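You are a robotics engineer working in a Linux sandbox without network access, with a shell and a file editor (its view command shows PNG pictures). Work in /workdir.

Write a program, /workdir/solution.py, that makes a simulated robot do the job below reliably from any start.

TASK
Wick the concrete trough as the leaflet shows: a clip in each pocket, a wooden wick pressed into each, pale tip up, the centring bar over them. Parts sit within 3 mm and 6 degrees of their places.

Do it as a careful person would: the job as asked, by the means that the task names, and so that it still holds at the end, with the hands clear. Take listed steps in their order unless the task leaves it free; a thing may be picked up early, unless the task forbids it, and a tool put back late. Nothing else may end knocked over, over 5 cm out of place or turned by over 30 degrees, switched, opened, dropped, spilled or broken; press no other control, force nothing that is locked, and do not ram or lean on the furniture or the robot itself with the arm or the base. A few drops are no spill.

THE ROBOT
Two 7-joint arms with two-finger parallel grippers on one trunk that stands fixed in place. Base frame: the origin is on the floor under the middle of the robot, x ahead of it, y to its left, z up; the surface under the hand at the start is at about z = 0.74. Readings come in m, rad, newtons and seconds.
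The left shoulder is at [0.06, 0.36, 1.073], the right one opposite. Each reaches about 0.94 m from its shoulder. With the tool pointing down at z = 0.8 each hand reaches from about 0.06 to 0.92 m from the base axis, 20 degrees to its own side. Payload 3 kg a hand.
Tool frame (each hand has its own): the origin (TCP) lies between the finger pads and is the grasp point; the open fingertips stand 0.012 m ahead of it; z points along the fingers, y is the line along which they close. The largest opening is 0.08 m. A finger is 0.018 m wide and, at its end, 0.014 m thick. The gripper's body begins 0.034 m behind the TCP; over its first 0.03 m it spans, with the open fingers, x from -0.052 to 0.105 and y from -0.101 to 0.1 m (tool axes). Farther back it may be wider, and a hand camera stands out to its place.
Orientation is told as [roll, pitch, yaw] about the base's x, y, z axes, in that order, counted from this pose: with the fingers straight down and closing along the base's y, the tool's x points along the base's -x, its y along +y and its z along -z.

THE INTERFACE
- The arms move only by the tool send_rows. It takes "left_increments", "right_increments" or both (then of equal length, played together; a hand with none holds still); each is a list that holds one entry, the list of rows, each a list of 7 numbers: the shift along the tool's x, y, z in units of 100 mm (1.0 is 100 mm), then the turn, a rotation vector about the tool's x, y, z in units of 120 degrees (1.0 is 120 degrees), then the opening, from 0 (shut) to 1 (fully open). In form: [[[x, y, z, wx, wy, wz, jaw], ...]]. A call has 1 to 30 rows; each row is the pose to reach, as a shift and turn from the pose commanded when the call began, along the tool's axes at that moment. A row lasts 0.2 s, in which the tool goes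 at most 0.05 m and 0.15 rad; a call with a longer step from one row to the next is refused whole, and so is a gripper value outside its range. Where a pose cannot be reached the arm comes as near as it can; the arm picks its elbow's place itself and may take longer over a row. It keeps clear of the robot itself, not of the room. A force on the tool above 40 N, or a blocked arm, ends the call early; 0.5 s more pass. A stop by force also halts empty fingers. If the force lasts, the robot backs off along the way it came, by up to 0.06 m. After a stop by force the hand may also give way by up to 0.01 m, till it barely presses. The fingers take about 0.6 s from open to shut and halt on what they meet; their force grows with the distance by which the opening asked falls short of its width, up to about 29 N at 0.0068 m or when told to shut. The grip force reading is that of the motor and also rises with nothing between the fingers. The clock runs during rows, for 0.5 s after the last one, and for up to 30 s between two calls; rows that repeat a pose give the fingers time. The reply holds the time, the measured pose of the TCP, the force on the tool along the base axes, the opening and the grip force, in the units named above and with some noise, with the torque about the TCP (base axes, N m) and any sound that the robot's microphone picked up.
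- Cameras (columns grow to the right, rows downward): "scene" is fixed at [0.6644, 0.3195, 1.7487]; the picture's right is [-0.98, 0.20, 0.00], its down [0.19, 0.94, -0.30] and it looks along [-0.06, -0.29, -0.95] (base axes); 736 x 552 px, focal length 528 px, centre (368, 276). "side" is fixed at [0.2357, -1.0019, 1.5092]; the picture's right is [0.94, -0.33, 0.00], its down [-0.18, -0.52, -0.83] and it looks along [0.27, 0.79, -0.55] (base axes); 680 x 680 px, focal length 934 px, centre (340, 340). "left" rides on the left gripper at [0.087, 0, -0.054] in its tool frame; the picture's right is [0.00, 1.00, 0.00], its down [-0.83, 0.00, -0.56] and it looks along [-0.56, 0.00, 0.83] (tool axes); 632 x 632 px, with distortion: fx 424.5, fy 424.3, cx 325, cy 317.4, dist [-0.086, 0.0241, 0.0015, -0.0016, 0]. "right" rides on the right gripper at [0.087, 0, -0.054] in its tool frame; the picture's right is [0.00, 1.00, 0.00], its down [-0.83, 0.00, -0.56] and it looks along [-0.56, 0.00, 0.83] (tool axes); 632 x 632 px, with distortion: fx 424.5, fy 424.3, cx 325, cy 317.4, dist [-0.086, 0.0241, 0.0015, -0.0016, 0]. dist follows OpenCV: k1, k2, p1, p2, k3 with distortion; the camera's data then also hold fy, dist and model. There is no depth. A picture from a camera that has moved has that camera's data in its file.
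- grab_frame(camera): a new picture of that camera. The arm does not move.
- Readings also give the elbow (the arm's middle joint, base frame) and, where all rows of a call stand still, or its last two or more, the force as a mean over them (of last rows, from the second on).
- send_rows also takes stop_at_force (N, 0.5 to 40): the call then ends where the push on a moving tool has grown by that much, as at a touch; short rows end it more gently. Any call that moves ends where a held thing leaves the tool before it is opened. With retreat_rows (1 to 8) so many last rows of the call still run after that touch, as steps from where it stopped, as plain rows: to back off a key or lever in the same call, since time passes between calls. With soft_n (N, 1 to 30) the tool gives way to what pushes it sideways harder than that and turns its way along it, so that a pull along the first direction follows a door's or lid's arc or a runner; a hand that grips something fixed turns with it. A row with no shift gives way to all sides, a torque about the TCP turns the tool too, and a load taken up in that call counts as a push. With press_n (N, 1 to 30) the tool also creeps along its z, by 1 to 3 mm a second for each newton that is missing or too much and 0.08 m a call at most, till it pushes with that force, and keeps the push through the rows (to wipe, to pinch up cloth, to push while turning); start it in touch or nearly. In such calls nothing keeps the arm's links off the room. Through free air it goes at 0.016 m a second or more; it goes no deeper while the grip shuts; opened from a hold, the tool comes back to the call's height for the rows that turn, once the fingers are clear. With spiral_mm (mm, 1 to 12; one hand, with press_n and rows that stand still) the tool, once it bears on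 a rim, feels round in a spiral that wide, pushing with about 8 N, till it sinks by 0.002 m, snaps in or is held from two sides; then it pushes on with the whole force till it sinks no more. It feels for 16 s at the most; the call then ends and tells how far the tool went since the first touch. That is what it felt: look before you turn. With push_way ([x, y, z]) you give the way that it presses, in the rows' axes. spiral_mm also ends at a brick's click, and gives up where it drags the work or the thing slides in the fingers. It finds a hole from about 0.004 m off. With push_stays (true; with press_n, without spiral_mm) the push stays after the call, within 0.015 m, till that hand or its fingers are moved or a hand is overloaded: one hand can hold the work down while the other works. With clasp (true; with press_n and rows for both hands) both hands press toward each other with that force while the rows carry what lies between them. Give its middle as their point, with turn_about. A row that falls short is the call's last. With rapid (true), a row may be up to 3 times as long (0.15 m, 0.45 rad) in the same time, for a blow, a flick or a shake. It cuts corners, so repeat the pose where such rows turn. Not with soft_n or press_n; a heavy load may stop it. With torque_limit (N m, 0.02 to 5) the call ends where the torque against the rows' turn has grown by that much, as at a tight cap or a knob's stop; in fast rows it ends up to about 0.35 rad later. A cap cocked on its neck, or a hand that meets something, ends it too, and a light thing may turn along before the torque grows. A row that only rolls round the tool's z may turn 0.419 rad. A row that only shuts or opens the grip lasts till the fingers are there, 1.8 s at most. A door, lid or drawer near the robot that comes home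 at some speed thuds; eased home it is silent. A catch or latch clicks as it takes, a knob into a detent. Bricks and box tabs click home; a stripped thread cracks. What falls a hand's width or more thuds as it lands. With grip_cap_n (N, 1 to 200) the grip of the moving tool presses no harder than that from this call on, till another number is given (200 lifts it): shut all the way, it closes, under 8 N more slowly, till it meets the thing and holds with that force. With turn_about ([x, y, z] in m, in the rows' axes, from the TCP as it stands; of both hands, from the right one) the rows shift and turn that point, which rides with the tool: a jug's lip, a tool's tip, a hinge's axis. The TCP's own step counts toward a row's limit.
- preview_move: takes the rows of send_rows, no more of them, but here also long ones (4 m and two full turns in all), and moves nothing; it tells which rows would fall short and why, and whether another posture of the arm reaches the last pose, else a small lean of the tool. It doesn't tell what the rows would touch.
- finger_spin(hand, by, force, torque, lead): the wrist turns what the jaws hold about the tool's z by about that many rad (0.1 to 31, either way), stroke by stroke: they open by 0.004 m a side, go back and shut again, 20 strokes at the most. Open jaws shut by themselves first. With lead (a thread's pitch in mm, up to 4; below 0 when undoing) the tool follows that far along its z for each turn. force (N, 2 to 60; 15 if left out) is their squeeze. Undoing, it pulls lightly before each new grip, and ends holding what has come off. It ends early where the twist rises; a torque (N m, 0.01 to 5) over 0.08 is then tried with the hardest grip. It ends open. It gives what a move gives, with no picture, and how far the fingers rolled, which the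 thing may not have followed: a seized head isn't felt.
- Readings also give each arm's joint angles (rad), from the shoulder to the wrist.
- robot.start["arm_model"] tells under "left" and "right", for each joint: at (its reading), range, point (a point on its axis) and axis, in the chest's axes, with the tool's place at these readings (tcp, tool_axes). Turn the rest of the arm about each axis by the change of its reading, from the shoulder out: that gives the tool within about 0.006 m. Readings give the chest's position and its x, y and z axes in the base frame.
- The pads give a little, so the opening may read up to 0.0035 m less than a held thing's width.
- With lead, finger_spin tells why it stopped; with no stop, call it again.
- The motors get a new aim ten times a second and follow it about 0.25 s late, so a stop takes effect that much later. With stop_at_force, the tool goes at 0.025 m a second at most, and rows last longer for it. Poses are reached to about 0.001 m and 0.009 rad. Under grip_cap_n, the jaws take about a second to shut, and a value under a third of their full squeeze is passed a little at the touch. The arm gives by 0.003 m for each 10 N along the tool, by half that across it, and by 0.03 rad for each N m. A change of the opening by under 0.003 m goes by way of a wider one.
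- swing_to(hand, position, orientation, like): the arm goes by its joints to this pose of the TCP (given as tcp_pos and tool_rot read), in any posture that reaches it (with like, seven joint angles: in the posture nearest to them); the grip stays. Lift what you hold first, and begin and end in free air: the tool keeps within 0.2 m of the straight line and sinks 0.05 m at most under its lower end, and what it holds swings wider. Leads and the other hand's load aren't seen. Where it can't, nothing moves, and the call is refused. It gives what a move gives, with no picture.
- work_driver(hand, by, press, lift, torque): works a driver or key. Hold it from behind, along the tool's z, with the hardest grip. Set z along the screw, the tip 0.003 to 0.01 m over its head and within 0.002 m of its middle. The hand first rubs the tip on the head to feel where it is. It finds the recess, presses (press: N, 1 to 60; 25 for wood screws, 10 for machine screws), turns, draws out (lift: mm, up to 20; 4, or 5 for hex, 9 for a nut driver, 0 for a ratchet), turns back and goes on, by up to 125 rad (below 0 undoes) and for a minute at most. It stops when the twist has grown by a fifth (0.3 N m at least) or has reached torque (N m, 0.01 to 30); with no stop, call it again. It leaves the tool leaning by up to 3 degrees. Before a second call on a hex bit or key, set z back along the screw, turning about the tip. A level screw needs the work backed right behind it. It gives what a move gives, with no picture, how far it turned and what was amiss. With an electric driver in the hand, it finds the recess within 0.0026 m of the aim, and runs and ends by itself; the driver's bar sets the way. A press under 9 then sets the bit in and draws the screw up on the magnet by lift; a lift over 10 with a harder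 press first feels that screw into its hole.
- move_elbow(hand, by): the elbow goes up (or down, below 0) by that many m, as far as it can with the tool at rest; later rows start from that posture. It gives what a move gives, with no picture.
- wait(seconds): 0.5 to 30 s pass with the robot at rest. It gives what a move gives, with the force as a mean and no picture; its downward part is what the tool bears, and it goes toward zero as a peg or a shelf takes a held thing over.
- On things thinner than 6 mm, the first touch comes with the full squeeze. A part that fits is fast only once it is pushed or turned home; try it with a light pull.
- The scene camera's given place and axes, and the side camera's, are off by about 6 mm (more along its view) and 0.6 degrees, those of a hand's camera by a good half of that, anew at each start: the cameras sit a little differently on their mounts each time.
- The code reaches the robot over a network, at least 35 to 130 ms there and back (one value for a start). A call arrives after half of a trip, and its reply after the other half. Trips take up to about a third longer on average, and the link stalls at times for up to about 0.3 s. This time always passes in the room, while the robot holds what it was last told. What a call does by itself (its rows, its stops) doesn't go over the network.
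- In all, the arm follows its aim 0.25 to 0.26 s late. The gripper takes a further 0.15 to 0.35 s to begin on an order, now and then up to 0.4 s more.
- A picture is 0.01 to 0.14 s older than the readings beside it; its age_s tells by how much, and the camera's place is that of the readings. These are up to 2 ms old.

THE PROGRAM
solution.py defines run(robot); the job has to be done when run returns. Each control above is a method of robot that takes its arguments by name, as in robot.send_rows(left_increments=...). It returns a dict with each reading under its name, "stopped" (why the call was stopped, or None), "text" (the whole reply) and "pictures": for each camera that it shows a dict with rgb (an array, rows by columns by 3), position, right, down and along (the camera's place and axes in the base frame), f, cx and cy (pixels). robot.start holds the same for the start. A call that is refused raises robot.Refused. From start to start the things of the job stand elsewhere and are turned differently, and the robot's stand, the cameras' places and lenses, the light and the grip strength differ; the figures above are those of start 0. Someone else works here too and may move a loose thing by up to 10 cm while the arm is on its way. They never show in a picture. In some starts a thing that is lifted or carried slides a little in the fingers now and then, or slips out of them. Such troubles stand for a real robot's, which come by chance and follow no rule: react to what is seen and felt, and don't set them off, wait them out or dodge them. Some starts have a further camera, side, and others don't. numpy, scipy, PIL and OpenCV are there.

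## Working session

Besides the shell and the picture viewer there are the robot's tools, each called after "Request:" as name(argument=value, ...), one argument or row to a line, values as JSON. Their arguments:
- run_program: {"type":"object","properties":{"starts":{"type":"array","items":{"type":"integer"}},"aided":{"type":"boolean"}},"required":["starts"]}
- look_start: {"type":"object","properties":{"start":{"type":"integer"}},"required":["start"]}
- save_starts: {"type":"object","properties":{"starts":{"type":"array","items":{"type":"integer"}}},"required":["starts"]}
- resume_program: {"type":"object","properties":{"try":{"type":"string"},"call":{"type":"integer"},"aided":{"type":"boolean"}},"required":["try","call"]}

Start 0 reads:
time_s: 0.0
left_tcp_pos: [0.5523, 0.1967, 0.9991]
left_tool_rot: [0.0, 0.0, 0.0]
left_force: [0.6, -0.4, -0.5]
left_wrist_torque: [-0.02, 0.01, -0.01]
left_grip_width: 0.0799
left_grasp_force: 0.1
left_joint angles: [0.227, 0.002, 0.093, 2.264, 0.0, 0.876, 0.319]
left_elbow: [0.1397, 0.3336, 1.3874]
right_tcp_pos: [0.6276, -0.2384, 1.0507]
right_tool_rot: [0.0, 0.0, 0.0]
right_force: [0.8, -0.3, -0.2]
right_wrist_torque: [0.0, 0.03, 0.0]
right_grip_width: 0.0801
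right_grasp_force: 0.0
right_joint angles: [0.131, 0.117, 0.082, 1.976, -0.01, 1.049, 0.22]
right_elbow: [0.1765, -0.3396, 1.3768]
chest position: [-0.0, -0.0, 1.073]
chest axes: [[1.0, -0.0002, 0.0], [0.0002, 1.0, 0.0], [0.0, 0.0, 1.0]]
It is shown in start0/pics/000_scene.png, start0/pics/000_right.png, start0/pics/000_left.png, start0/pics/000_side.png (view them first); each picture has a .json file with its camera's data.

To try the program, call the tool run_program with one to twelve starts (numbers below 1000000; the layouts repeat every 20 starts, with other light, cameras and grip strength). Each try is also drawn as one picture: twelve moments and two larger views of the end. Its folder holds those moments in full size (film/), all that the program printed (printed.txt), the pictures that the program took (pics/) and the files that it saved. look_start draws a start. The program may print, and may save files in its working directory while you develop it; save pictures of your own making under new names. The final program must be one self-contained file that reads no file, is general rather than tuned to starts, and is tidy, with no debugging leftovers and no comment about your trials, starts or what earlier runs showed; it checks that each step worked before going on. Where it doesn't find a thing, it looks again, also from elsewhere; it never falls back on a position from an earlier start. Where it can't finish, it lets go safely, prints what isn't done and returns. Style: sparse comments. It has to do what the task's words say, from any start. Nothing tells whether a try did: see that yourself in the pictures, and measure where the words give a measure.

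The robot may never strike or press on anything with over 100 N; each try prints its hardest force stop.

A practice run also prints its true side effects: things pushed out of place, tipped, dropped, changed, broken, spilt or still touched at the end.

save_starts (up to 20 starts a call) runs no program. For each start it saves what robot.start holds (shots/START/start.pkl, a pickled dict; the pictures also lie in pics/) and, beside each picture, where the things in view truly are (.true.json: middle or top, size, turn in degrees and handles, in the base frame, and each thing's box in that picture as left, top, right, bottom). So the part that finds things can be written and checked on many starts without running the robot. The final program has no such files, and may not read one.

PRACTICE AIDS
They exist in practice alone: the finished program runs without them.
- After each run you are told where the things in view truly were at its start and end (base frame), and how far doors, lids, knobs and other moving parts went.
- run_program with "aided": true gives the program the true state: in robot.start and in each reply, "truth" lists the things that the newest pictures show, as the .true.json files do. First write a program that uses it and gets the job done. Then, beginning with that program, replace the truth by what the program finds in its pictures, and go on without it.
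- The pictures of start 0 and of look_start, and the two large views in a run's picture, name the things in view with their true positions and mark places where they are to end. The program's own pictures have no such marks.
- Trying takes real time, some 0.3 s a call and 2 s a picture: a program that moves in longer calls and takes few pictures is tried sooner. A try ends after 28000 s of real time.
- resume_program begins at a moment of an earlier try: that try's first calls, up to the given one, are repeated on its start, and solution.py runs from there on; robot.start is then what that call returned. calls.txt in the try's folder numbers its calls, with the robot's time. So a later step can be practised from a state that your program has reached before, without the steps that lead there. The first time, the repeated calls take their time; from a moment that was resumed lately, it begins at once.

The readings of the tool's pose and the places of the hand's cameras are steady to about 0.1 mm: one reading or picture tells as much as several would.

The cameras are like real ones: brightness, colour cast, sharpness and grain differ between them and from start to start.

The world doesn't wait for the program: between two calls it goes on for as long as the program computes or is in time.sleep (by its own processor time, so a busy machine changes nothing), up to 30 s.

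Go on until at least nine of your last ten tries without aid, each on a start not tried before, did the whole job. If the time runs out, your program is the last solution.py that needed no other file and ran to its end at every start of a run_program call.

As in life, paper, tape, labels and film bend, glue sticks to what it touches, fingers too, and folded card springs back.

```bash
cd /workdir; ls -laR . | head -50; cat start0/pics/*.json; nproc
```

```text
.:
total 16
drwxr-xr-x  4 agent agent 4096 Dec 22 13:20 .
drwxr-xr-x 22 root  root  4096 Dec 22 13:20 ..
drwxr-xr-x  2 agent agent 4096 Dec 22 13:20 pics
drwxr-xr-x  3 agent agent 4096 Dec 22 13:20 start0

./pics:
total 8
drwxr-xr-x 2 agent agent 4096 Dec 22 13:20 .
drwxr-xr-x 4 agent agent 4096 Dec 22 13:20 ..

./start0:
total 12
drwxr-xr-x 3 agent agent 4096 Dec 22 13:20 .
drwxr-xr-x 4 agent agent 4096 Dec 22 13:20 ..
drwxr-xr-x 2 agent agent 4096 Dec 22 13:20 pics

./start0/pics:
total 1820
drwxr-xr-x 2 agent agent   4096 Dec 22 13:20 .
drwxr-xr-x 3 agent agent   4096 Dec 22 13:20 ..
-rw-r--r-- 1 agent agent    271 Jan  1  1970 000_left.json
-rw-r--r-- 1 agent agent 407635 Jan  1  1970 000_left.png
-rw-r--r-- 1 agent agent    274 Jan  1  1970 000_right.json
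-rw-r--r-- 1 agent agent 433705 Jan  1  1970 000_right.png
-rw-r--r-- 1 agent agent    198 Jan  1  1970 000_scene.json
-rw-r--r-- 1 agent agent 465136 Jan  1  1970 000_scene.png
-rw-r--r-- 1 agent agent    199 Jan  1  1970 000_side.json
-rw-r--r-- 1 agent agent 525272 Jan  1  1970 000_side.png
{"position": [0.4655, 0.1977, 1.053], "right": [0.0004, 1.0, 0.0016], "down": [0.8274, -0.0013, 0.5615], "along": [0.5615, 0.001, -0.8274], "f": 424.5, "cx": 325.0, "cy": 317.4, "fy": 424.3, "dist": [-0.086, 0.0241, 0.0015, -0.0016, 0], "model": "radial", "age_s": 0.047}{"position": [0.5407, -0.2381, 1.1042], "right": [0.0002, 1.0, 0.0016], "down": [0.8275, -0.0011, 0.5614], "along": [0.5614, 0.0012, -0.8275], "f": 424.5, "cx": 325.0, "cy": 317.4, "fy": 424.3, "dist": [-0.086, 0.0241, 0.0015, -0.0016, 0], "model": "radial", "age_s": 0.021}{"position": [0.6644, 0.3195, 1.7487], "right": [-0.9802, 0.1982, 0.0], "down": [0.1891, 0.9352, -0.2993], "along": [-0.0593, -0.2933, -0.9542], "f": 527.9, "cx": 368.0, "cy": 276.0, "age_s": 0.107}{"position": [0.2357, -1.0019, 1.5092], "right": [0.9441, -0.3296, 0.0], "down": [-0.1828, -0.5237, -0.8321], "along": [0.2742, 0.7856, -0.5546], "f": 934.1, "cx": 340.0, "cy": 340.0, "age_s": 0.073}2
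```

View /workdir/start0/pics/000_scene.png

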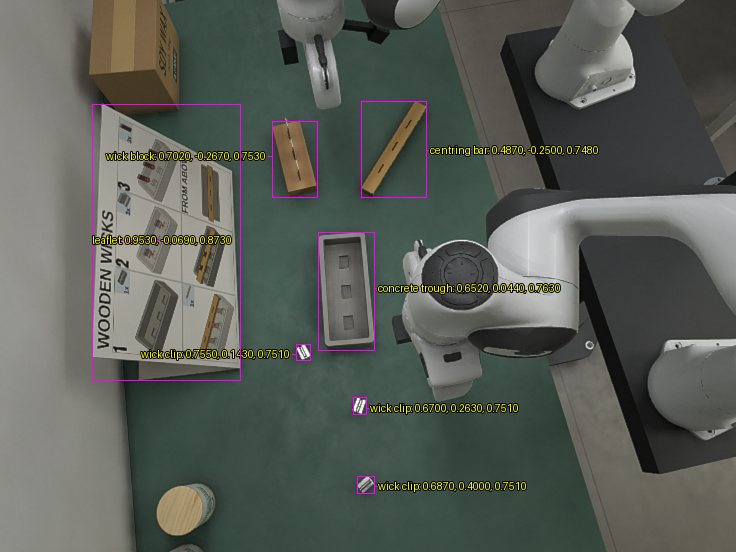

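View /workdir/start0/pics/000_right.png

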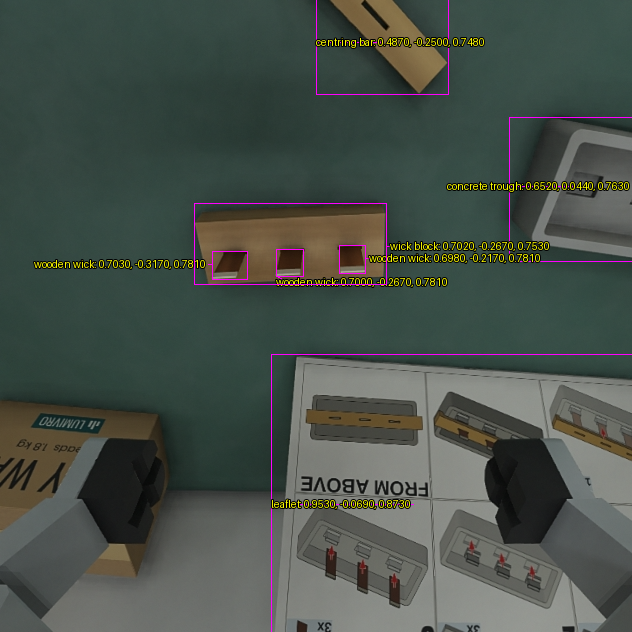

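View /workdir/start0/pics/000_left.png

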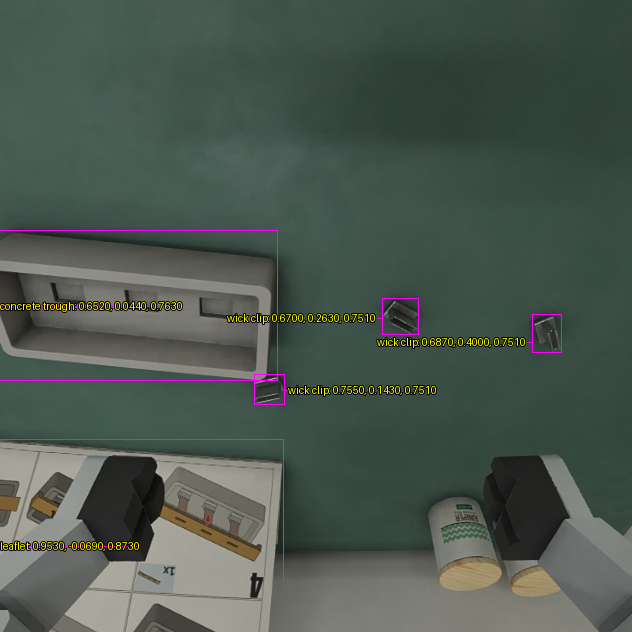

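View /workdir/start0/pics/000_side.png

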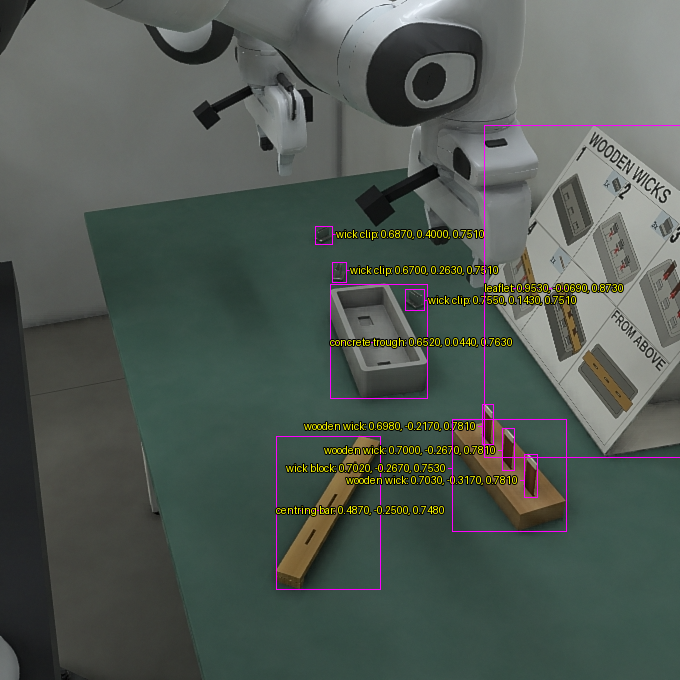

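Request:
save_starts(
  starts=[0,1,2,3,4,5,6,7,8,9,10,11,12,13,14,15,16,17,18,19],
)

```text
shots/0: start.pkl, pics/000_scene.true.json, pics/000_right.true.json, pics/000_left.true.json, pics/000_side.true.json
shots/1: start.pkl, pics/000_scene.true.json, pics/000_right.true.json, pics/000_left.true.json, pics/000_side.true.json
shots/2: start.pkl, pics/000_scene.true.json, pics/000_right.true.json, pics/000_left.true.json, pics/000_side.true.json
shots/3: start.pkl, pics/000_scene.true.json, pics/000_right.true.json, pics/000_left.true.json, pics/000_side.true.json
shots/4: start.pkl, pics/000_scene.true.json, pics/000_right.true.json, pics/000_left.true.json, pics/000_side.true.json
shots/5: start.pkl, pics/000_scene.true.json, pics/000_right.true.json, pics/000_left.true.json, pics/000_side.true.json
shots/6: start.pkl, pics/000_scene.true.json, pics/000_right.true.json, pics/000_left.true.json, pics/000_side.true.json
shots/7: start.pkl, pics/000_scene.true.json, pics/000_right.true.json, pics/000_left.true.json, pics/000_side.true.json
shots/8: start.pkl, pics/000_scene.true.json, pics/000_right.true.json, pics/000_left.true.json, pics/000_side.true.json
shots/9: start.pkl, pics/000_scene.true.json, pics/000_right.true.json, pics/000_left.true.json, pics/000_side.true.json
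shots/10: start.pkl, pics/000_scene.true.json, pics/000_right.true.json, pics/000_left.true.json, pics/000_side.true.json
shots/11: start.pkl, pics/000_scene.true.json, pics/000_right.true.json, pics/000_left.true.json, pics/000_side.true.json
shots/12: start.pkl, pics/000_scene.true.json, pics/000_right.true.json, pics/000_left.true.json, pics/000_side.true.json
shots/13: start.pkl, pics/000_scene.true.json, pics/000_right.true.json, pics/000_left.true.json, pics/000_side.true.json
shots/14: start.pkl, pics/000_scene.true.json, pics/000_right.true.json, pics/000_left.true.json, pics/000_side.true.json
shots/15: start.pkl, pics/000_scene.true.json, pics/000_right.true.json, pics/000_left.true.json, pics/000_side.true.json
shots/16: start.pkl, pics/000_scene.true.json, pics/000_right.true.json, pics/000_left.true.json, pics/000_side.true.json
shots/17: start.pkl, pics/000_scene.true.json, pics/000_right.true.json, pics/000_left.true.json, pics/000_side.true.json
shots/18: start.pkl, pics/000_scene.true.json, pics/000_right.true.json, pics/000_left.true.json, pics/000_side.true.json
shots/19: start.pkl, pics/000_scene.true.json, pics/000_right.true.json, pics/000_left.true.json, pics/000_side.true.json
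```

```bash
cd /workdir; ls shots/0/pics; cat shots/0/pics/000_side.true.json; echo; python3 -c "
import pickle
s=pickle.load(open('shots/0/start.pkl','rb'))
for k,v in s.items():
    if k=='pictures':
        for c,p in v.items(): print(c,{a:(b if a!='rgb' else b.shape) for a,b in p.items()})
    else: print(k,repr(v))
"; python3 -V; pip list 2>/dev/null; free -g
```

```text
000_left.json
000_left.png
000_left.true.json
000_right.json
000_right.png
000_right.true.json
000_scene.json
000_scene.png
000_scene.true.json
000_side.json
000_side.png
000_side.true.json
{"time_s": 0.0, "things": [{"name": "concrete trough", "centre": [0.652, 0.044, 0.763], "size": [0.22, 0.092, 0.046], "yaw": 83.0, "tilt": 0, "foot_top_z": [0.74, 0.786], "box": [330, 284, 427, 398]}, {"name": "wick clip", "centre": [0.687, 0.4, 0.751], "size": [0.026, 0.018, 0.022], "yaw": 28.0, "tilt": 0, "foot_top_z": [0.74, 0.762], "box": [315, 226, 332, 244]}, {"name": "wick clip", "centre": [0.67, 0.263, 0.751], "size": [0.026, 0.018, 0.022], "yaw": 58.0, "tilt": 0, "foot_top_z": [0.74, 0.762], "box": [332, 262, 346, 282]}, {"name": "wick clip", "centre": [0.755, 0.143, 0.751], "size": [0.026, 0.018, 0.022], "yaw": 106.0, "tilt": 0, "foot_top_z": [0.74, 0.762], "box": [405, 289, 424, 310]}, {"name": "centring bar", "centre": [0.487, -0.25, 0.748], "size": [0.242, 0.028, 0.017], "yaw": -131.0, "tilt": 0, "foot_top_z": [0.74, 0.757], "box": [276, 436, 380, 589]}, {"name": "wooden wick", "centre": [0.698, -0.217, 0.781], "size": [0.019, 0.002, 0.066], "yaw": -87.0, "tilt": 2, "foot_top_z": [0.748, 0.814], "box": [482, 404, 493, 444]}, {"name": "wooden wick", "centre": [0.7, -0.267, 0.781], "size": [0.019, 0.002, 0.066], "yaw": -87.0, "tilt": 2, "foot_top_z": [0.748, 0.814], "box": [502, 428, 514, 470]}, {"name":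 "wooden wick", "centre": [0.703, -0.317, 0.781], "size": [0.019, 0.002, 0.066], "yaw": -87.0, "tilt": 2, "foot_top_z": [0.748, 0.814], "box": [524, 454, 537, 497]}, {"name": "wick block", "centre": [0.702, -0.267, 0.753], "size": [0.16, 0.06, 0.026], "yaw": -87.0, "tilt": 0, "foot_top_z": [0.74, 0.766], "box": [452, 419, 566, 531]}, {"name": "leaflet", "centre": [0.953, -0.069, 0.873], "size": [0.42, 0.193, 0.265], "yaw": -95.0, "tilt": 0, "foot_top_z": [0.74, 1.005], "box": [484, 125, 680, 457]}]}
stopped None
text 'time_s: 0.0\nleft_tcp_pos: [0.5523, 0.1967, 0.9991]\nleft_tool_rot: [0.0, 0.0, 0.0]\nleft_force: [0.6, -0.4, -0.5]\nleft_wrist_torque: [-0.02, 0.01, -0.01]\nleft_grip_width: 0.0799\nleft_grasp_force: 0.1\nleft_joint angles: [0.227, 0.002, 0.093, 2.264, 0.0, 0.876, 0.319]\nleft_elbow: [0.1397, 0.3336, 1.3874]\nright_tcp_pos: [0.6276, -0.2384, 1.0507]\nright_tool_rot: [0.0, 0.0, 0.0]\nright_force: [0.8, -0.3, -0.2]\nright_wrist_torque: [0.0, 0.03, 0.0]\nright_grip_width: 0.0801\nright_grasp_force: 0.0\nright_joint angles: [0.131, 0.117, 0.082, 1.976, -0.01, 1.049, 0.22]\nright_elbow: [0.1765, -0.3396, 1.3768]\nchest position: [-0.0, -0.0, 1.073]\nchest axes: [[1.0, -0.0002, 0.0], [0.0002, 1.0, 0.0], [0.0, 0.0, 1.0]]'
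time_s 0.0
left_tcp_pos [0.5523, 0.1967, 0.9991]
left_tool_rot [0.0, 0.0, 0.0]
left_force [0.6, -0.4, -0.5]
left_wrist_torque [-0.02, 0.01, -0.01]
left_grip_width 0.0799
left_grasp_force 0.1
left_joint angles [0.227, 0.002, 0.093, 2.264, 0.0, 0.876, 0.319]
left_elbow [0.1397, 0.3336, 1.3874]
right_tcp_pos [0.6276, -0.2384, 1.0507]
right_tool_rot [0.0, 0.0, 0.0]
right_force [0.8, -0.3, -0.2]
right_wrist_torque [0.0, 0.03, 0.0]
right_grip_width 0.0801
right_grasp_force 0.0
right_joint angles [0.131, 0.117, 0.082, 1.976, -0.01, 1.049, 0.22]
right_elbow [0.1765, -0.3396, 1.3768]
chest position [-0.0, -0.0, 1.073]
chest axes [[1.0, -0.0002, 0.0], [0.0002, 1.0, 0.0], [0.0, 0.0, 1.0]]
scene {'position': array([0.6644, 0.3195, 1.7487]), 'right': array([-0.9802,  0.1982,  0.    ]), 'down': array([ 0.1891,  0.9352, -0.2993]), 'along': array([-0.0593, -0.2933, -0.9542]), 'f': 527.9, 'cx': 368.0, 'cy': 276.0, 'age_s': 0.107, 'rgb': (552, 736, 3)}
right {'position': array([ 0.5407, -0.2381,  1.1042]), 'right': array([2.0e-04, 1.0e+00, 1.6e-03]), 'down': array([ 0.8275, -0.0011,  0.5614]), 'along': array([ 0.5614,  0.0012, -0.8275]), 'f': 424.5, 'cx': 325.0, 'cy': 317.4, 'fy': 424.3, 'dist': array([-0.086 ,  0.0241,  0.0015, -0.0016,  0.    ]), 'model': 'radial', 'age_s': 0.021, 'rgb': (632, 632, 3)}
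left {'position': array([0.4655, 0.1977, 1.053 ]), 'right': array([4.0e-04, 1.0e+00, 1.6e-03]), 'down': array([ 0.8274, -0.0013,  0.5615]), 'along': array([ 0.5615,  0.001 , -0.8274]), 'f': 424.5, 'cx': 325.0, 'cy': 317.4, 'fy': 424.3, 'dist': array([-0.086 ,  0.0241,  0.0015, -0.0016,  0.    ]), 'model': 'radial', 'age_s': 0.047, 'rgb': (632, 632, 3)}
side {'position': array([ 0.2357, -1.0019,  1.5092]), 'right': array([ 0.9441, -0.3296,  0.    ]), 'down': array([-0.1828, -0.5237, -0.8321]), 'along': array([ 0.2742,  0.7856, -0.5546]), 'f': 934.1, 'cx': 340.0, 'cy': 340.0, 'age_s': 0.073, 'rgb': (680, 680, 3)}
arm_model {'left': {'at': [0.22689, 0.00122, 0.0932, 2.26456, -0.00017, 0.87581, 0.32009], 'range': [[-2.86234, 2.86234], [-1.72788, 1.72788], [-2.86234, 2.86234], [0.10472, 3.03687], [-2.86234, 2.86234], [-0.57596, 3.12414], [-3.64774, 2.07694]], 'point': [[0.06, 0.36, 0.0], [0.06, 0.36, 0.0], [0.0604, 0.3599, 0.316], [0.1387, 0.3339, 0.3159], [0.4688, 0.2245, 0.1334], [0.4688, 0.2245, 0.1334], [0.5523, 0.1968, 0.0264]], 'axis': [[0.0, 0.0, -1.0], [0.225, 0.9744, 0.0], [-0.0012, 0.0003, -1.0], [0.3147, 0.9492, -0.0001], [-0.729, 0.2418, 0.6403], [0.3148, 0.9491, 0.0], [0.0, -0.0001, 1.0]], 'slides': [False, False, False, False, False, False, False], 'tcp': [0.5523, 0.1968, -0.0736], 'tool_axes': [[-1.0, 0.0002, 0.0], [0.0002, 1.0, 0.0001], [0.0, 0.0001, -1.0]]}, 'right': {'at': [0.13125, 0.11641, 0.08273, 1.97624, -0.011, 1.04947, 0.21904], 'range': [[-2.86234, 2.86234], [-1.72788, 1.72788], [-2.86234, 2.86234], [0.10472, 3.03687], [-2.86234, 2.86234], [-0.57596, 3.12414], [-3.64774, 2.07694]], 'point': [[0.06, -0.36, 0.0], [0.06, -0.36, 0.0], [0.0964, -0.3552, 0.3139], [0.1764, -0.3378, 0.3043], [0.5418, -0.2574, 0.1846], [0.5418, -0.2574, 0.1846], [0.6277, -0.2383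, 0.0776]], 'axis': [[0.0, 0.0, 1.0], [-0.1309, 0.9914, 0.0], [0.1151, 0.0152, 0.9932], [-0.2118, 0.9773, 0.0096], [0.8465, 0.1883, -0.498], [-0.2172, 0.9761, 0.0], [0.0, 0.0, -1.0]], 'slides': [False, False, False, False, False, False, False], 'tcp': [0.6277, -0.2383, -0.0224], 'tool_axes': [[-1.0, 0.0002, 0.0], [0.0002, 1.0, 0.0], [0.0, 0.0, -1.0]]}}
Python 3.13.15
               total        used        free      shared  buff/cache   available
Mem:               3           0           3           0           0           3
Swap:              0           0           0
```

```bash
cd /workdir; cat > lay.py <<'E'
import json,glob,pickle,sys
import numpy as np, cv2
def truth(i):
    T=[]
    for f in glob.glob(f'shots/{i}/pics/*.true.json'):
        for t in json.load(open(f))['things']:
            if not any(u['name']==t['name'] and u['centre']==t['centre'] for u in T): T.append(t)
    return sorted(T,key=lambda t:t['name'])
if __name__=='__main__':
  for i in range(20):
    s=pickle.load(open(f'shots/{i}/start.pkl','rb'))
    print(i,list(s['pictures']),s['left_tcp_pos'],s['right_tcp_pos'],s['left_tool_rot'],s['chest position'],s['pictures']['scene']['position'],s['pictures']['scene']['f'],s['pictures']['left']['f'],s['pictures']['left']['rgb'].shape)
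    for t in truth(i): print('   ',t['name'],t['centre'],t['size'],t['yaw'],t['tilt'],t['foot_top_z'])
E
python3 lay.py; python3 -c "
import cv2,numpy as np,scipy;print(cv2.__version__,scipy.__version__,np.__version__)
for k in range(2):
  im=[cv2.resize(cv2.imread(f'shots/{i}/pics/000_scene.png'),(490,368),interpolation=cv2.INTER_AREA) for i in range(k*12,min(20,k*12+12))]
  cv2.imwrite(f'pics/m{k}.png',np.vstack([np.hstack(im[j:j+4]) for j in range(0,len(im),4)]))
"
```

```text
0 ['scene', 'right', 'left', 'side'] [0.5523, 0.1967, 0.9991] [0.6276, -0.2384, 1.0507] [0.0, 0.0, 0.0] [-0.0, -0.0, 1.073] [0.6644 0.3195 1.7487] 527.9 424.5 (632, 632, 3)
    centring bar [0.487, -0.25, 0.748] [0.242, 0.028, 0.017] -131.0 0 [0.74, 0.757]
    concrete trough [0.652, 0.044, 0.763] [0.22, 0.092, 0.046] 83.0 0 [0.74, 0.786]
    leaflet [0.953, -0.069, 0.873] [0.42, 0.193, 0.265] -95.0 0 [0.74, 1.005]
    wick block [0.702, -0.267, 0.753] [0.16, 0.06, 0.026] -87.0 0 [0.74, 0.766]
    wick clip [0.687, 0.4, 0.751] [0.026, 0.018, 0.022] 28.0 0 [0.74, 0.762]
    wick clip [0.67, 0.263, 0.751] [0.026, 0.018, 0.022] 58.0 0 [0.74, 0.762]
    wick clip [0.755, 0.143, 0.751] [0.026, 0.018, 0.022] 106.0 0 [0.74, 0.762]
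    wooden wick [0.698, -0.217, 0.781] [0.019, 0.002, 0.066] -87.0 2 [0.748, 0.814]
    wooden wick [0.7, -0.267, 0.781] [0.019, 0.002, 0.066] -87.0 2 [0.748, 0.814]
    wooden wick [0.703, -0.317, 0.781] [0.019, 0.002, 0.066] -87.0 2 [0.748, 0.814]
1 ['scene', 'right', 'left', 'side'] [0.4458, 0.3654, 1.0022] [0.6129, -0.1915, 1.0056] [0.0, 0.0, 0.0] [0.0, -0.0002, 1.0729] [0.278  0.298  1.8055] 639.9 424.5 (632, 632, 3)
    centring bar [0.466, -0.121, 0.748] [0.242, 0.028, 0.017] 19.0 0 [0.74, 0.757]
    concrete trough [0.628, 0.144, 0.763] [0.22, 0.092, 0.046] -96.0 0 [0.74, 0.786]
    sealed wax carton [0.938, -0.35, 0.81] [0.2, 0.13, 0.14] -96.0 0 [0.74, 0.88]
    wick block [0.76, -0.125, 0.753] [0.16, 0.06, 0.026] -127.0 0 [0.74, 0.766]
    wick clip [0.673, 0.331, 0.751] [0.026, 0.018, 0.022] 26.0 0 [0.74, 0.762]
    wick clip [0.641, 0.568, 0.751] [0.026, 0.018, 0.022] 124.0 0 [0.74, 0.762]
    wick clip [0.565, 0.533, 0.751] [0.026, 0.018, 0.022] 111.0 0 [0.74, 0.762]
    wooden wick [0.789, -0.085, 0.781] [0.019, 0.002, 0.066] -127.0 2 [0.748, 0.814]
    wooden wick [0.759, -0.125, 0.781] [0.019, 0.002, 0.066] -127.0 2 [0.748, 0.814]
    wooden wick [0.729, -0.165, 0.781] [0.019, 0.002, 0.066] -127.0 2 [0.748, 0.814]
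2 ['scene', 'right', 'left', 'side'] [0.4956, 0.2152, 1.0435] [0.5912, -0.3423, 0.9931] [0.0, 0.002, -0.002] [0.0001, 0.0002, 1.0732] [ 0.1539 -0.2862  2.0619] 758.3 424.5 (632, 632, 3)
    centring bar [0.586, -0.2, 0.748] [0.242, 0.028, 0.017] 124.0 0 [0.74, 0.757]
    concrete trough [0.59, -0.001, 0.763] [0.22, 0.092, 0.046] -3.0 0 [0.74, 0.786]
    wick block [0.771, -0.211, 0.753] [0.16, 0.06, 0.026] -108.0 0 [0.74, 0.766]
    wick clip [0.763, -0.005, 0.751] [0.026, 0.018, 0.022] -141.0 0 [0.74, 0.762]
    wick clip [0.495, 0.273, 0.751] [0.026, 0.018, 0.022] 52.0 0 [0.74, 0.762]
    wick clip [0.683, 0.216, 0.751] [0.026, 0.018, 0.022] -138.0 0 [0.74, 0.762]
    wooden wick [0.785, -0.163, 0.781] [0.019, 0.002, 0.066] -108.0 2 [0.748, 0.814]
    wooden wick [0.77, -0.211, 0.781] [0.019, 0.002, 0.066] -108.0 2 [0.748, 0.814]
    wooden wick [0.754, -0.258, 0.781] [0.019, 0.002, 0.066] -108.0 2 [0.748, 0.814]
3 ['scene', 'right', 'left', 'side'] [0.6239, 0.1393, 1.0564] [0.4493, -0.2663, 1.0777] [0.0, 0.0, 0.0] [0.0, 0.0, 1.073] [ 0.2111 -0.0368  1.6863] 717.5 424.5 (632, 632, 3)
    centring bar [0.49, -0.219, 0.748] [0.242, 0.028, 0.017] 105.0 0 [0.74, 0.757]
    concrete trough [0.525, 0.029, 0.763] [0.22, 0.092, 0.046] -173.0 0 [0.74, 0.786]
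    leaflet [0.859, -0.057, 0.873] [0.42, 0.193, 0.265] -89.0 0 [0.74, 1.005]
    wick block [0.677, -0.243, 0.753] [0.16, 0.06, 0.026] -92.0 0 [0.74, 0.766]
    wick clip [0.692, 0.199, 0.751] [0.026, 0.018, 0.022] -60.0 0 [0.74, 0.762]
    wick clip [0.572, 0.13, 0.751] [0.026, 0.018, 0.022] -30.0 0 [0.74, 0.762]
    wick clip [0.687, 0.09, 0.751] [0.026, 0.018, 0.022] 93.0 0 [0.74, 0.762]
    wooden wick [0.677, -0.193, 0.781] [0.019, 0.002, 0.066] -92.0 2 [0.748, 0.814]
    wooden wick [0.676, -0.243, 0.781] [0.019, 0.002, 0.066] -92.0 2 [0.748, 0.814]
    wooden wick [0.674, -0.293, 0.781] [0.019, 0.002, 0.066] -92.0 2 [0.748, 0.814]
4 ['scene', 'right', 'left', 'side'] [0.5014, 0.25, 0.991] [0.6599, -0.1991, 1.0461] [0.0, 0.0, 0.0] [0.0001, -0.0001, 1.0731] [0.7652 0.0409 1.7486] 679.1 424.5 (632, 632, 3)
    centring bar [0.549, -0.175, 0.748] [0.242, 0.028, 0.017] -103.0 0 [0.74, 0.757]
    concrete trough [0.516, 0.078, 0.763] [0.22, 0.092, 0.046] 172.0 0 [0.74, 0.786]
    leaflet [0.841, 0.003, 0.873] [0.42, 0.193, 0.265] -94.0 0 [0.74, 1.005]
    sealed wax carton [0.888, -0.4, 0.81] [0.2, 0.13, 0.14] -96.0 0 [0.74, 0.88]
    wick block [0.648, -0.143, 0.753] [0.16, 0.06, 0.026] -94.0 0 [0.74, 0.766]
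    wick clip [0.691, 0.189, 0.751] [0.026, 0.018, 0.022] 177.0 0 [0.74, 0.762]
    wick clip [0.535, 0.367, 0.751] [0.026, 0.018, 0.022] -110.0 0 [0.74, 0.762]
    wick clip [0.625, 0.286, 0.751] [0.026, 0.018, 0.022] 116.0 0 [0.74, 0.762]
    wooden wick [0.65, -0.093, 0.781] [0.019, 0.002, 0.066] -94.0 2 [0.748, 0.814]
    wooden wick [0.647, -0.143, 0.781] [0.019, 0.002, 0.066] -94.0 2 [0.748, 0.814]
    wooden wick [0.644, -0.193, 0.781] [0.019, 0.002, 0.066] -94.0 2 [0.748, 0.814]
5 ['scene', 'right', 'left', 'side'] [0.586, 0.3111, 1.0043] [0.6597, -0.217, 1.0299] [0.0, 0.0, 0.0] [-0.0001, 0.0001, 1.073] [ 0.1911 -0.0432  1.7546] 520.6 424.5 (632, 632, 3)
    candle [0.888, 0.52, 0.78] [0.072, 0.072, 0.079] -96.0 0 [0.74, 0.819]
    centring bar [0.347, -0.073, 0.748] [0.242, 0.028, 0.017] 149.0 0 [0.74, 0.757]
    concrete trough [0.662, 0.182, 0.763] [0.22, 0.092, 0.046] -107.0 0 [0.74, 0.786]
    leaflet [0.869, 0.097, 0.873] [0.42, 0.193, 0.265] -94.0 0 [0.74, 1.005]
    sealed wax carton [0.888, -0.4, 0.81] [0.2, 0.13, 0.14] -96.0 0 [0.74, 0.88]
    wick block [0.659, -0.125, 0.753] [0.16, 0.06, 0.026] -102.0 0 [0.74, 0.766]
    wick clip [0.505, -0.028, 0.751] [0.026, 0.018, 0.022] 92.0 0 [0.74, 0.762]
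    wick clip [0.456, 0.124, 0.751] [0.026, 0.018, 0.022] -36.0 0 [0.74, 0.762]
    wick clip [0.549, 0.046, 0.751] [0.026, 0.018, 0.022] -123.0 0 [0.74, 0.762]
    wooden lid [0.888, 0.52, 0.819] [0.074, 0.074, 0.017] -96.0 0 [0.81, 0.827]
    wooden wick [0.668, -0.076, 0.781] [0.019, 0.002, 0.066] -102.0 2 [0.748, 0.814]
    wooden wick [0.658, -0.125, 0.781] [0.019, 0.002, 0.066] -102.0 2 [0.748, 0.814]
    wooden wick [0.647, -0.174, 0.781] [0.019, 0.002, 0.066] -102.0 2 [0.748, 0.814]
6 ['scene', 'right', 'left', 'side'] [0.5301, 0.2367, 1.0763] [0.5102, -0.2664, 1.0367] [0.0, 0.0, 0.0] [0.0001, -0.0003, 1.0731] [ 0.3187 -0.0707  1.7427] 566.1 424.5 (632, 632, 3)
    centring bar [0.53, -0.223, 0.748] [0.242, 0.028, 0.017] 129.0 0 [0.74, 0.757]
    concrete trough [0.605, 0.016, 0.763] [0.22, 0.092, 0.046] -47.0 0 [0.74, 0.786]
    wick block [0.722, -0.205, 0.753] [0.16, 0.06, 0.026] -83.0 0 [0.74, 0.766]
    wick clip [0.636, 0.221, 0.751] [0.026, 0.018, 0.022] 18.0 0 [0.74, 0.762]
    wick clip [0.594, 0.318, 0.751] [0.026, 0.018, 0.022] 108.0 0 [0.74, 0.762]
    wick clip [0.424, 0.352, 0.751] [0.026, 0.018, 0.022] 118.0 0 [0.74, 0.762]
    wooden wick [0.715, -0.156, 0.781] [0.019, 0.002, 0.066] -83.0 2 [0.748, 0.814]
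    wooden wick [0.721, -0.205, 0.781] [0.019, 0.002, 0.066] -83.0 2 [0.748, 0.814]
    wooden wick [0.727, -0.255, 0.781] [0.019, 0.002, 0.066] -83.0 2 [0.748, 0.814]
7 ['scene', 'right', 'left', 'side'] [0.5936, 0.1801, 1.0668] [0.605, -0.299, 1.0909] [0.0, 0.0, 0.0] [-0.0, 0.0001, 1.0731] [0.2464 0.0065 1.72  ] 565.5 424.5 (632, 632, 3)
    centring bar [0.525, -0.31, 0.748] [0.242, 0.028, 0.017] -64.0 0 [0.74, 0.757]
    concrete trough [0.425, 0.017, 0.763] [0.22, 0.092, 0.046] -99.0 0 [0.74, 0.786]
    leaflet [0.831, -0.015, 0.873] [0.42, 0.193, 0.265] -84.0 0 [0.74, 1.005]
    wick block [0.647, -0.281, 0.753] [0.16, 0.06, 0.026] -97.0 0 [0.74, 0.766]
    wick clip [0.657, 0.059, 0.751] [0.026, 0.018, 0.022] 135.0 0 [0.74, 0.762]
    wick clip [0.487, 0.198, 0.751] [0.026, 0.018, 0.022] 114.0 0 [0.74, 0.762]
    wick clip [0.659, 0.13, 0.751] [0.026, 0.018, 0.022] -141.0 0 [0.74, 0.762]
    wooden lid [0.888, 0.37, 0.819] [0.074, 0.074, 0.017] -96.0 0 [0.81, 0.827]
    wooden wick [0.652, -0.231, 0.781] [0.019, 0.002, 0.066] -97.0 2 [0.748, 0.814]
    wooden wick [0.646, -0.281, 0.781] [0.019, 0.002, 0.066] -97.0 2 [0.748, 0.814]
    wooden wick [0.64, -0.331, 0.781] [0.019, 0.002, 0.066] -97.0 2 [0.748, 0.814]
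8 ['scene', 'right', 'left', 'side'] [0.5023, 0.2843, 1.0078] [0.5706, -0.2906, 1.0316] [0.0, 0.0, 0.0] [0.0001, 0.0002, 1.0731] [0.8308 0.0379 1.7333] 641.5 424.5 (632, 632, 3)
    centring bar [0.509, -0.217, 0.748] [0.242, 0.028, 0.017] 60.0 0 [0.74, 0.757]
    concrete trough [0.644, 0.091, 0.763] [0.22, 0.092, 0.046] 83.0 0 [0.74, 0.786]
    wick block [0.704, -0.273, 0.753] [0.16, 0.06, 0.026] -97.0 0 [0.74, 0.766]
    wick clip [0.66, 0.32, 0.751] [0.026, 0.018, 0.022] -153.0 0 [0.74, 0.762]
    wick clip [0.578, 0.375, 0.751] [0.026, 0.018, 0.022] -133.0 0 [0.74, 0.762]
    wick clip [0.53, -0.042, 0.751] [0.026, 0.018, 0.022] -47.0 0 [0.74, 0.762]
    wooden wick [0.709, -0.223, 0.781] [0.019, 0.002, 0.066] -97.0 2 [0.748, 0.814]
    wooden wick [0.703, -0.273, 0.781] [0.019, 0.002, 0.066] -97.0 2 [0.748, 0.814]
    wooden wick [0.698, -0.322, 0.781] [0.019, 0.002, 0.066] -97.0 2 [0.748, 0.814]
9 ['scene', 'right', 'left', 'side'] [0.4919, 0.3184, 1.0951] [0.6113, -0.2243, 1.0238] [0.0, 0.0, 0.0] [-0.0001, 0.0001, 1.0731] [ 0.1005 -0.0496  2.0615] 747.3 424.5 (632, 632, 3)
    centring bar [0.392, -0.133, 0.748] [0.242, 0.028, 0.017] -103.0 0 [0.74, 0.757]
    concrete trough [0.576, 0.112, 0.763] [0.22, 0.092, 0.046] -141.0 0 [0.74, 0.786]
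    leaflet [0.861, 0.08, 0.873] [0.42, 0.193, 0.265] -96.0 0 [0.74, 1.005]
    sealed wax carton [0.888, -0.35, 0.81] [0.2, 0.13, 0.14] -96.0 0 [0.74, 0.88]
    wick block [0.586, -0.096, 0.753] [0.16, 0.06, 0.026] -82.0 0 [0.74, 0.766]
    wick clip [0.608, 0.328, 0.751] [0.026, 0.018, 0.022] 35.0 0 [0.74, 0.762]
    wick clip [0.52, 0.316, 0.751] [0.026, 0.018, 0.022] 176.0 0 [0.74, 0.762]
    wick clip [0.665, 0.26, 0.751] [0.026, 0.018, 0.022] 70.0 0 [0.74, 0.762]
    wooden wick [0.578, -0.047, 0.781] [0.019, 0.002, 0.066] -82.0 2 [0.748, 0.814]
    wooden wick [0.585, -0.096, 0.781] [0.019, 0.002, 0.066] -82.0 2 [0.748, 0.814]
    wooden wick [0.592, -0.146, 0.781] [0.019, 0.002, 0.066] -82.0 2 [0.748, 0.814]
10 ['scene', 'right', 'left', 'side'] [0.5361, 0.2876, 1.0122] [0.5368, -0.1317, 1.0748] [0.0, 0.0, 0.0] [0.0, -0.0001, 1.0732] [ 0.7541 -0.1253  1.7177] 512.3 424.5 (632, 632, 3)
    centring bar [0.506, 0.024, 0.748] [0.242, 0.028, 0.017] 177.0 0 [0.74, 0.757]
    concrete trough [0.518, 0.286, 0.763] [0.22, 0.092, 0.046] -94.0 0 [0.74, 0.786]
    wick block [0.621, -0.251, 0.753] [0.16, 0.06, 0.026] -87.0 0 [0.74, 0.766]
    wick clip [0.676, 0.107, 0.751] [0.026, 0.018, 0.022] 37.0 0 [0.74, 0.762]
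    wick clip [0.621, 0.195, 0.751] [0.026, 0.018, 0.022] -89.0 0 [0.74, 0.762]
    wick clip [0.682, 0.236, 0.751] [0.026, 0.018, 0.022] -128.0 0 [0.74, 0.762]
    wooden wick [0.617, -0.201, 0.781] [0.019, 0.002, 0.066] -87.0 2 [0.748, 0.814]
    wooden wick [0.619, -0.251, 0.781] [0.019, 0.002, 0.066] -87.0 2 [0.748, 0.814]
    wooden wick [0.622, -0.301, 0.781] [0.019, 0.002, 0.066] -87.0 2 [0.748, 0.814]
11 ['scene', 'right', 'left', 'side'] [0.5739, 0.2728, 1.0444] [0.5701, -0.1611, 1.0635] [0.0, 0.0, 0.0] [0.0, -0.0, 1.0731] [0.6171 0.1113 1.7794] 514.8 424.5 (632, 632, 3)
    centring bar [0.404, -0.139, 0.748] [0.242, 0.028, 0.017] -40.0 0 [0.74, 0.757]
    concrete trough [0.487, 0.211, 0.763] [0.22, 0.092, 0.046] 10.0 0 [0.74, 0.786]
    leaflet [0.822, -0.064, 0.873] [0.42, 0.193, 0.265] -90.0 0 [0.74, 1.005]
    wick block [0.673, -0.146, 0.753] [0.16, 0.06, 0.026] -89.0 0 [0.74, 0.766]
    wick clip [0.772, 0.185, 0.751] [0.026, 0.018, 0.022] -86.0 0 [0.74, 0.762]
    wick clip [0.653, 0.074, 0.751] [0.026, 0.018, 0.022] 10.0 0 [0.74, 0.762]
    wick clip [0.684, 0.39, 0.751] [0.026, 0.018, 0.022] 49.0 0 [0.74, 0.762]
    wooden lid [0.888, 0.47, 0.819] [0.074, 0.074, 0.017] -96.0 0 [0.81, 0.827]
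    wooden wick [0.671, -0.096, 0.781] [0.019, 0.002, 0.066] -89.0 2 [0.748, 0.814]
    wooden wick [0.672, -0.146, 0.781] [0.019, 0.002, 0.066] -89.0 2 [0.748, 0.814]
    wooden wick [0.674, -0.196, 0.781] [0.019, 0.002, 0.066] -89.0 2 [0.748, 0.814]
12 ['scene', 'right', 'left', 'side'] [0.5159, 0.1937, 1.0852] [0.5209, -0.2449, 1.0085] [0.0, 0.0, 0.0] [0.0001, 0.0001, 1.0732] [ 0.5389 -0.125   1.7988] 685.2 424.5 (632, 632, 3)
    centring bar [0.467, -0.236, 0.748] [0.242, 0.028, 0.017] 82.0 0 [0.74, 0.757]
    concrete trough [0.45, 0.04, 0.763] [0.22, 0.092, 0.046] -104.0 0 [0.74, 0.786]
    leaflet [0.843, 0.08, 0.873] [0.42, 0.193, 0.265] -100.0 0 [0.74, 1.005]
    wick block [0.604, -0.225, 0.753] [0.16, 0.06, 0.026] -93.0 0 [0.74, 0.766]
    wick clip [0.423, 0.243, 0.751] [0.026, 0.018, 0.022] -60.0 0 [0.74, 0.762]
    wick clip [0.665, 0.2, 0.751] [0.026, 0.018, 0.022] 34.0 0 [0.74, 0.762]
    wick clip [0.577, 0.102, 0.751] [0.026, 0.018, 0.022] -17.0 0 [0.74, 0.762]
    wooden wick [0.606, -0.175, 0.781] [0.019, 0.002, 0.066] -93.0 2 [0.748, 0.814]
    wooden wick [0.603, -0.225, 0.781] [0.019, 0.002, 0.066] -93.0 2 [0.748, 0.814]
    wooden wick [0.601, -0.275, 0.781] [0.019, 0.002, 0.066] -93.0 2 [0.748, 0.814]
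13 ['scene', 'right', 'left', 'side'] [0.6184, 0.3, 1.0015] [0.5262, -0.1846, 1.0885] [0.0, 0.0, 0.0] [0.0002, 0.0001, 1.073] [ 0.7433 -0.0375  1.7699] 660.5 424.5 (632, 632, 3)
    centring bar [0.59, -0.234, 0.748] [0.242, 0.028, 0.017] 86.0 0 [0.74, 0.757]
    concrete trough [0.644, 0.064, 0.763] [0.22, 0.092, 0.046] 159.0 0 [0.74, 0.786]
    wick block [0.723, -0.13, 0.753] [0.16, 0.06, 0.026] -76.0 0 [0.74, 0.766]
    wick clip [0.513, 0.324, 0.751] [0.026, 0.018, 0.022] 79.0 0 [0.74, 0.762]
    wick clip [0.697, 0.273, 0.751] [0.026, 0.018, 0.022] 137.0 0 [0.74, 0.762]
    wick clip [0.904, 0.215, 0.751] [0.026, 0.018, 0.022] 142.0 0 [0.74, 0.762]
    wooden lid [0.988, 0.47, 0.819] [0.074, 0.074, 0.017] -96.0 0 [0.81, 0.827]
    wooden wick [0.71, -0.081, 0.781] [0.019, 0.002, 0.066] -76.0 2 [0.748, 0.814]
    wooden wick [0.722, -0.13, 0.781] [0.019, 0.002, 0.066] -76.0 2 [0.748, 0.814]
    wooden wick [0.734, -0.178, 0.781] [0.019, 0.002, 0.066] -76.0 2 [0.748, 0.814]
14 ['scene', 'right', 'left', 'side'] [0.4419, 0.2617, 1.05] [0.6036, -0.2496, 1.0466] [0.0, 0.0, 0.0] [-0.0001, 0.0001, 1.0731] [0.3639 0.1887 2.1384] 758.3 424.5 (632, 632, 3)
    centring bar [0.394, -0.163, 0.748] [0.242, 0.028, 0.017] 95.0 0 [0.74, 0.757]
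    concrete trough [0.527, 0.124, 0.763] [0.22, 0.092, 0.046] 8.0 0 [0.74, 0.786]
    leaflet [0.845, 0.03, 0.873] [0.42, 0.193, 0.265] -86.0 0 [0.74, 1.005]
    sealed wax carton [0.888, -0.5, 0.81] [0.2, 0.13, 0.14] -96.0 0 [0.74, 0.88]
    wick block [0.598, -0.267, 0.753] [0.16, 0.06, 0.026] -57.0 0 [0.74, 0.766]
    wick clip [0.616, -0.009, 0.751] [0.026, 0.018, 0.022] 17.0 0 [0.74, 0.762]
    wick clip [0.576, 0.31, 0.751] [0.026, 0.018, 0.022] -53.0 0 [0.74, 0.762]
    wick clip [0.431, 0.408, 0.751] [0.026, 0.018, 0.022] -94.0 0 [0.74, 0.762]
    wooden wick [0.57, -0.225, 0.781] [0.019, 0.002, 0.066] -57.0 2 [0.748, 0.814]
    wooden wick [0.597, -0.267, 0.781] [0.019, 0.002, 0.066] -57.0 2 [0.748, 0.814]
    wooden wick [0.624, -0.309, 0.781] [0.019, 0.002, 0.066] -57.0 2 [0.748, 0.814]
15 ['scene', 'right', 'left', 'side'] [0.513, 0.2024, 1.0569] [0.565, -0.2051, 1.0209] [0.0, 0.002, -0.002] [-0.0, 0.0001, 1.0728] [0.5238 0.0607 1.7586] 621.3 424.5 (632, 632, 3)
    centring bar [0.419, -0.187, 0.748] [0.242, 0.028, 0.017] -172.0 0 [0.74, 0.757]
    concrete trough [0.544, 0.079, 0.763] [0.22, 0.092, 0.046] -151.0 0 [0.74, 0.786]
    leaflet [0.871, 0.042, 0.873] [0.42, 0.193, 0.265] -90.0 0 [0.74, 1.005]
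    wick block [0.701, -0.222, 0.753] [0.16, 0.06, 0.026] -70.0 0 [0.74, 0.766]
    wick clip [0.561, -0.111, 0.751] [0.026, 0.018, 0.022] 79.0 0 [0.74, 0.762]
    wick clip [0.667, 0.221, 0.751] [0.026, 0.018, 0.022] -122.0 0 [0.74, 0.762]
    wick clip [0.699, 0.159, 0.751] [0.026, 0.018, 0.022] -11.0 0 [0.74, 0.762]
    wooden wick [0.683, -0.176, 0.781] [0.019, 0.002, 0.066] -70.0 2 [0.748, 0.814]
    wooden wick [0.7, -0.223, 0.781] [0.019, 0.002, 0.066] -70.0 2 [0.748, 0.814]
    wooden wick [0.717, -0.27, 0.781] [0.019, 0.002, 0.066] -70.0 2 [0.748, 0.814]
16 ['scene', 'right', 'left', 'side'] [0.6234, 0.2461, 1.0839] [0.5141, -0.1879, 1.0399] [0.0, 0.0, 0.0] [-0.0002, 0.0, 1.0729] [ 0.6916 -0.2599  1.7352] 582.3 424.5 (632, 632, 3)
    centring bar [0.493, -0.186, 0.748] [0.242, 0.028, 0.017] 116.0 0 [0.74, 0.757]
    concrete trough [0.494, 0.131, 0.763] [0.22, 0.092, 0.046] -11.0 0 [0.74, 0.786]
    leaflet [0.849, 0.208, 0.873] [0.42, 0.193, 0.265] -88.0 0 [0.74, 1.005]
    wick block [0.726, -0.18, 0.753] [0.16, 0.06, 0.026] -71.0 0 [0.74, 0.766]
    wick clip [0.608, -0.067, 0.751] [0.026, 0.018, 0.022] 112.0 0 [0.74, 0.762]
    wick clip [0.706, 0.056, 0.751] [0.026, 0.018, 0.022] 150.0 0 [0.74, 0.762]
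    wick clip [0.583, 0.244, 0.751] [0.026, 0.018, 0.022] 6.0 0 [0.74, 0.762]
    wooden wick [0.709, -0.133, 0.781] [0.019, 0.002, 0.066] -71.0 2 [0.748, 0.814]
    wooden wick [0.725, -0.18, 0.781] [0.019, 0.002, 0.066] -71.0 2 [0.748, 0.814]
    wooden wick [0.741, -0.227, 0.781] [0.019, 0.002, 0.066] -71.0 2 [0.748, 0.814]
17 ['scene', 'right', 'left', 'side'] [0.6009, 0.2702, 1.0363] [0.6002, -0.2041, 1.0487] [0.0, 0.0, 0.0] [0.0, 0.0002, 1.0729] [ 0.7097 -0.0292  1.8076] 571.3 424.5 (632, 632, 3)
    centring bar [0.619, -0.315, 0.748] [0.242, 0.028, 0.017] -178.0 0 [0.74, 0.757]
    concrete trough [0.567, 0.185, 0.763] [0.22, 0.092, 0.046] 69.0 0 [0.74, 0.786]
    leaflet [0.859, 0.035, 0.873] [0.42, 0.193, 0.265] -87.0 0 [0.74, 1.005]
    sealed wax carton [0.888, -0.4, 0.81] [0.2, 0.13, 0.14] -96.0 0 [0.74, 0.88]
    wick block [0.661, -0.034, 0.753] [0.16, 0.06, 0.026] -98.0 0 [0.74, 0.766]
    wick clip [0.558, 0.034, 0.751] [0.026, 0.018, 0.022] 128.0 0 [0.74, 0.762]
    wick clip [0.751, 0.294, 0.751] [0.026, 0.018, 0.022] 164.0 0 [0.74, 0.762]
    wick clip [0.434, 0.395, 0.751] [0.026, 0.018, 0.022] -79.0 0 [0.74, 0.762]
    wooden lid [0.888, 0.52, 0.819] [0.074, 0.074, 0.017] -96.0 0 [0.81, 0.827]
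    wooden wick [0.667, 0.016, 0.781] [0.019, 0.002, 0.066] -98.0 2 [0.748, 0.814]
    wooden wick [0.66, -0.034, 0.781] [0.019, 0.002, 0.066] -98.0 2 [0.748, 0.814]
    wooden wick [0.653, -0.083, 0.781] [0.019, 0.002, 0.066] -98.0 2 [0.748, 0.814]
18 ['scene', 'right', 'left', 'side'] [0.5198, 0.2241, 1.038] [0.482, -0.1829, 1.0737] [0.0, 0.0, 0.0] [0.0, -0.0, 1.0731] [ 0.4766 -0.2323  1.7197] 610.9 424.5 (632, 632, 3)
    centring bar [0.48, 0.032, 0.748] [0.242, 0.028, 0.017] 90.0 0 [0.74, 0.757]
    concrete trough [0.726, 0.08, 0.763] [0.22, 0.092, 0.046] 71.0 0 [0.74, 0.786]
    wick block [0.667, -0.251, 0.753] [0.16, 0.06, 0.026] -81.0 0 [0.74, 0.766]
    wick clip [0.725, 0.282, 0.751] [0.026, 0.018, 0.022] 3.0 0 [0.74, 0.762]
    wick clip [0.651, 0.278, 0.751] [0.026, 0.018, 0.022] 161.0 0 [0.74, 0.762]
    wick clip [0.597, 0.148, 0.751] [0.026, 0.018, 0.022] 178.0 0 [0.74, 0.762]
    wooden wick [0.658, -0.201, 0.781] [0.019, 0.002, 0.066] -81.0 2 [0.748, 0.814]
    wooden wick [0.666, -0.251, 0.781] [0.019, 0.002, 0.066] -81.0 2 [0.748, 0.814]
    wooden wick [0.674, -0.3, 0.781] [0.019, 0.002, 0.066] -81.0 2 [0.748, 0.814]
19 ['scene', 'right', 'left', 'side'] [0.5157, 0.1679, 1.0189] [0.4905, -0.1865, 1.0821] [0.0, 0.0, 0.0] [0.0001, 0.0, 1.0731] [ 0.2675 -0.2968  2.0619] 758.3 424.5 (632, 632, 3)
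    centring bar [0.431, -0.22, 0.748] [0.242, 0.028, 0.017] -44.0 0 [0.74, 0.757]
    concrete trough [0.609, 0.072, 0.763] [0.22, 0.092, 0.046] 152.0 0 [0.74, 0.786]
    wick block [0.656, -0.264, 0.753] [0.16, 0.06, 0.026] -101.0 0 [0.74, 0.766]
    wick clip [0.779, 0.061, 0.751] [0.026, 0.018, 0.022] 21.0 0 [0.74, 0.762]
    wick clip [0.71, 0.261, 0.751] [0.026, 0.018, 0.022] 47.0 0 [0.74, 0.762]
    wick clip [0.587, 0.272, 0.751] [0.026, 0.018, 0.022] -155.0 0 [0.74, 0.762]
    wooden wick [0.665, -0.215, 0.781] [0.019, 0.002, 0.066] -101.0 2 [0.748, 0.814]
    wooden wick [0.655, -0.264, 0.781] [0.019, 0.002, 0.066] -101.0 2 [0.748, 0.814]
    wooden wick [0.646, -0.313, 0.781] [0.019, 0.002, 0.066] -101.0 2 [0.748, 0.814]
4.12.0 1.16.1 2.3.5
```

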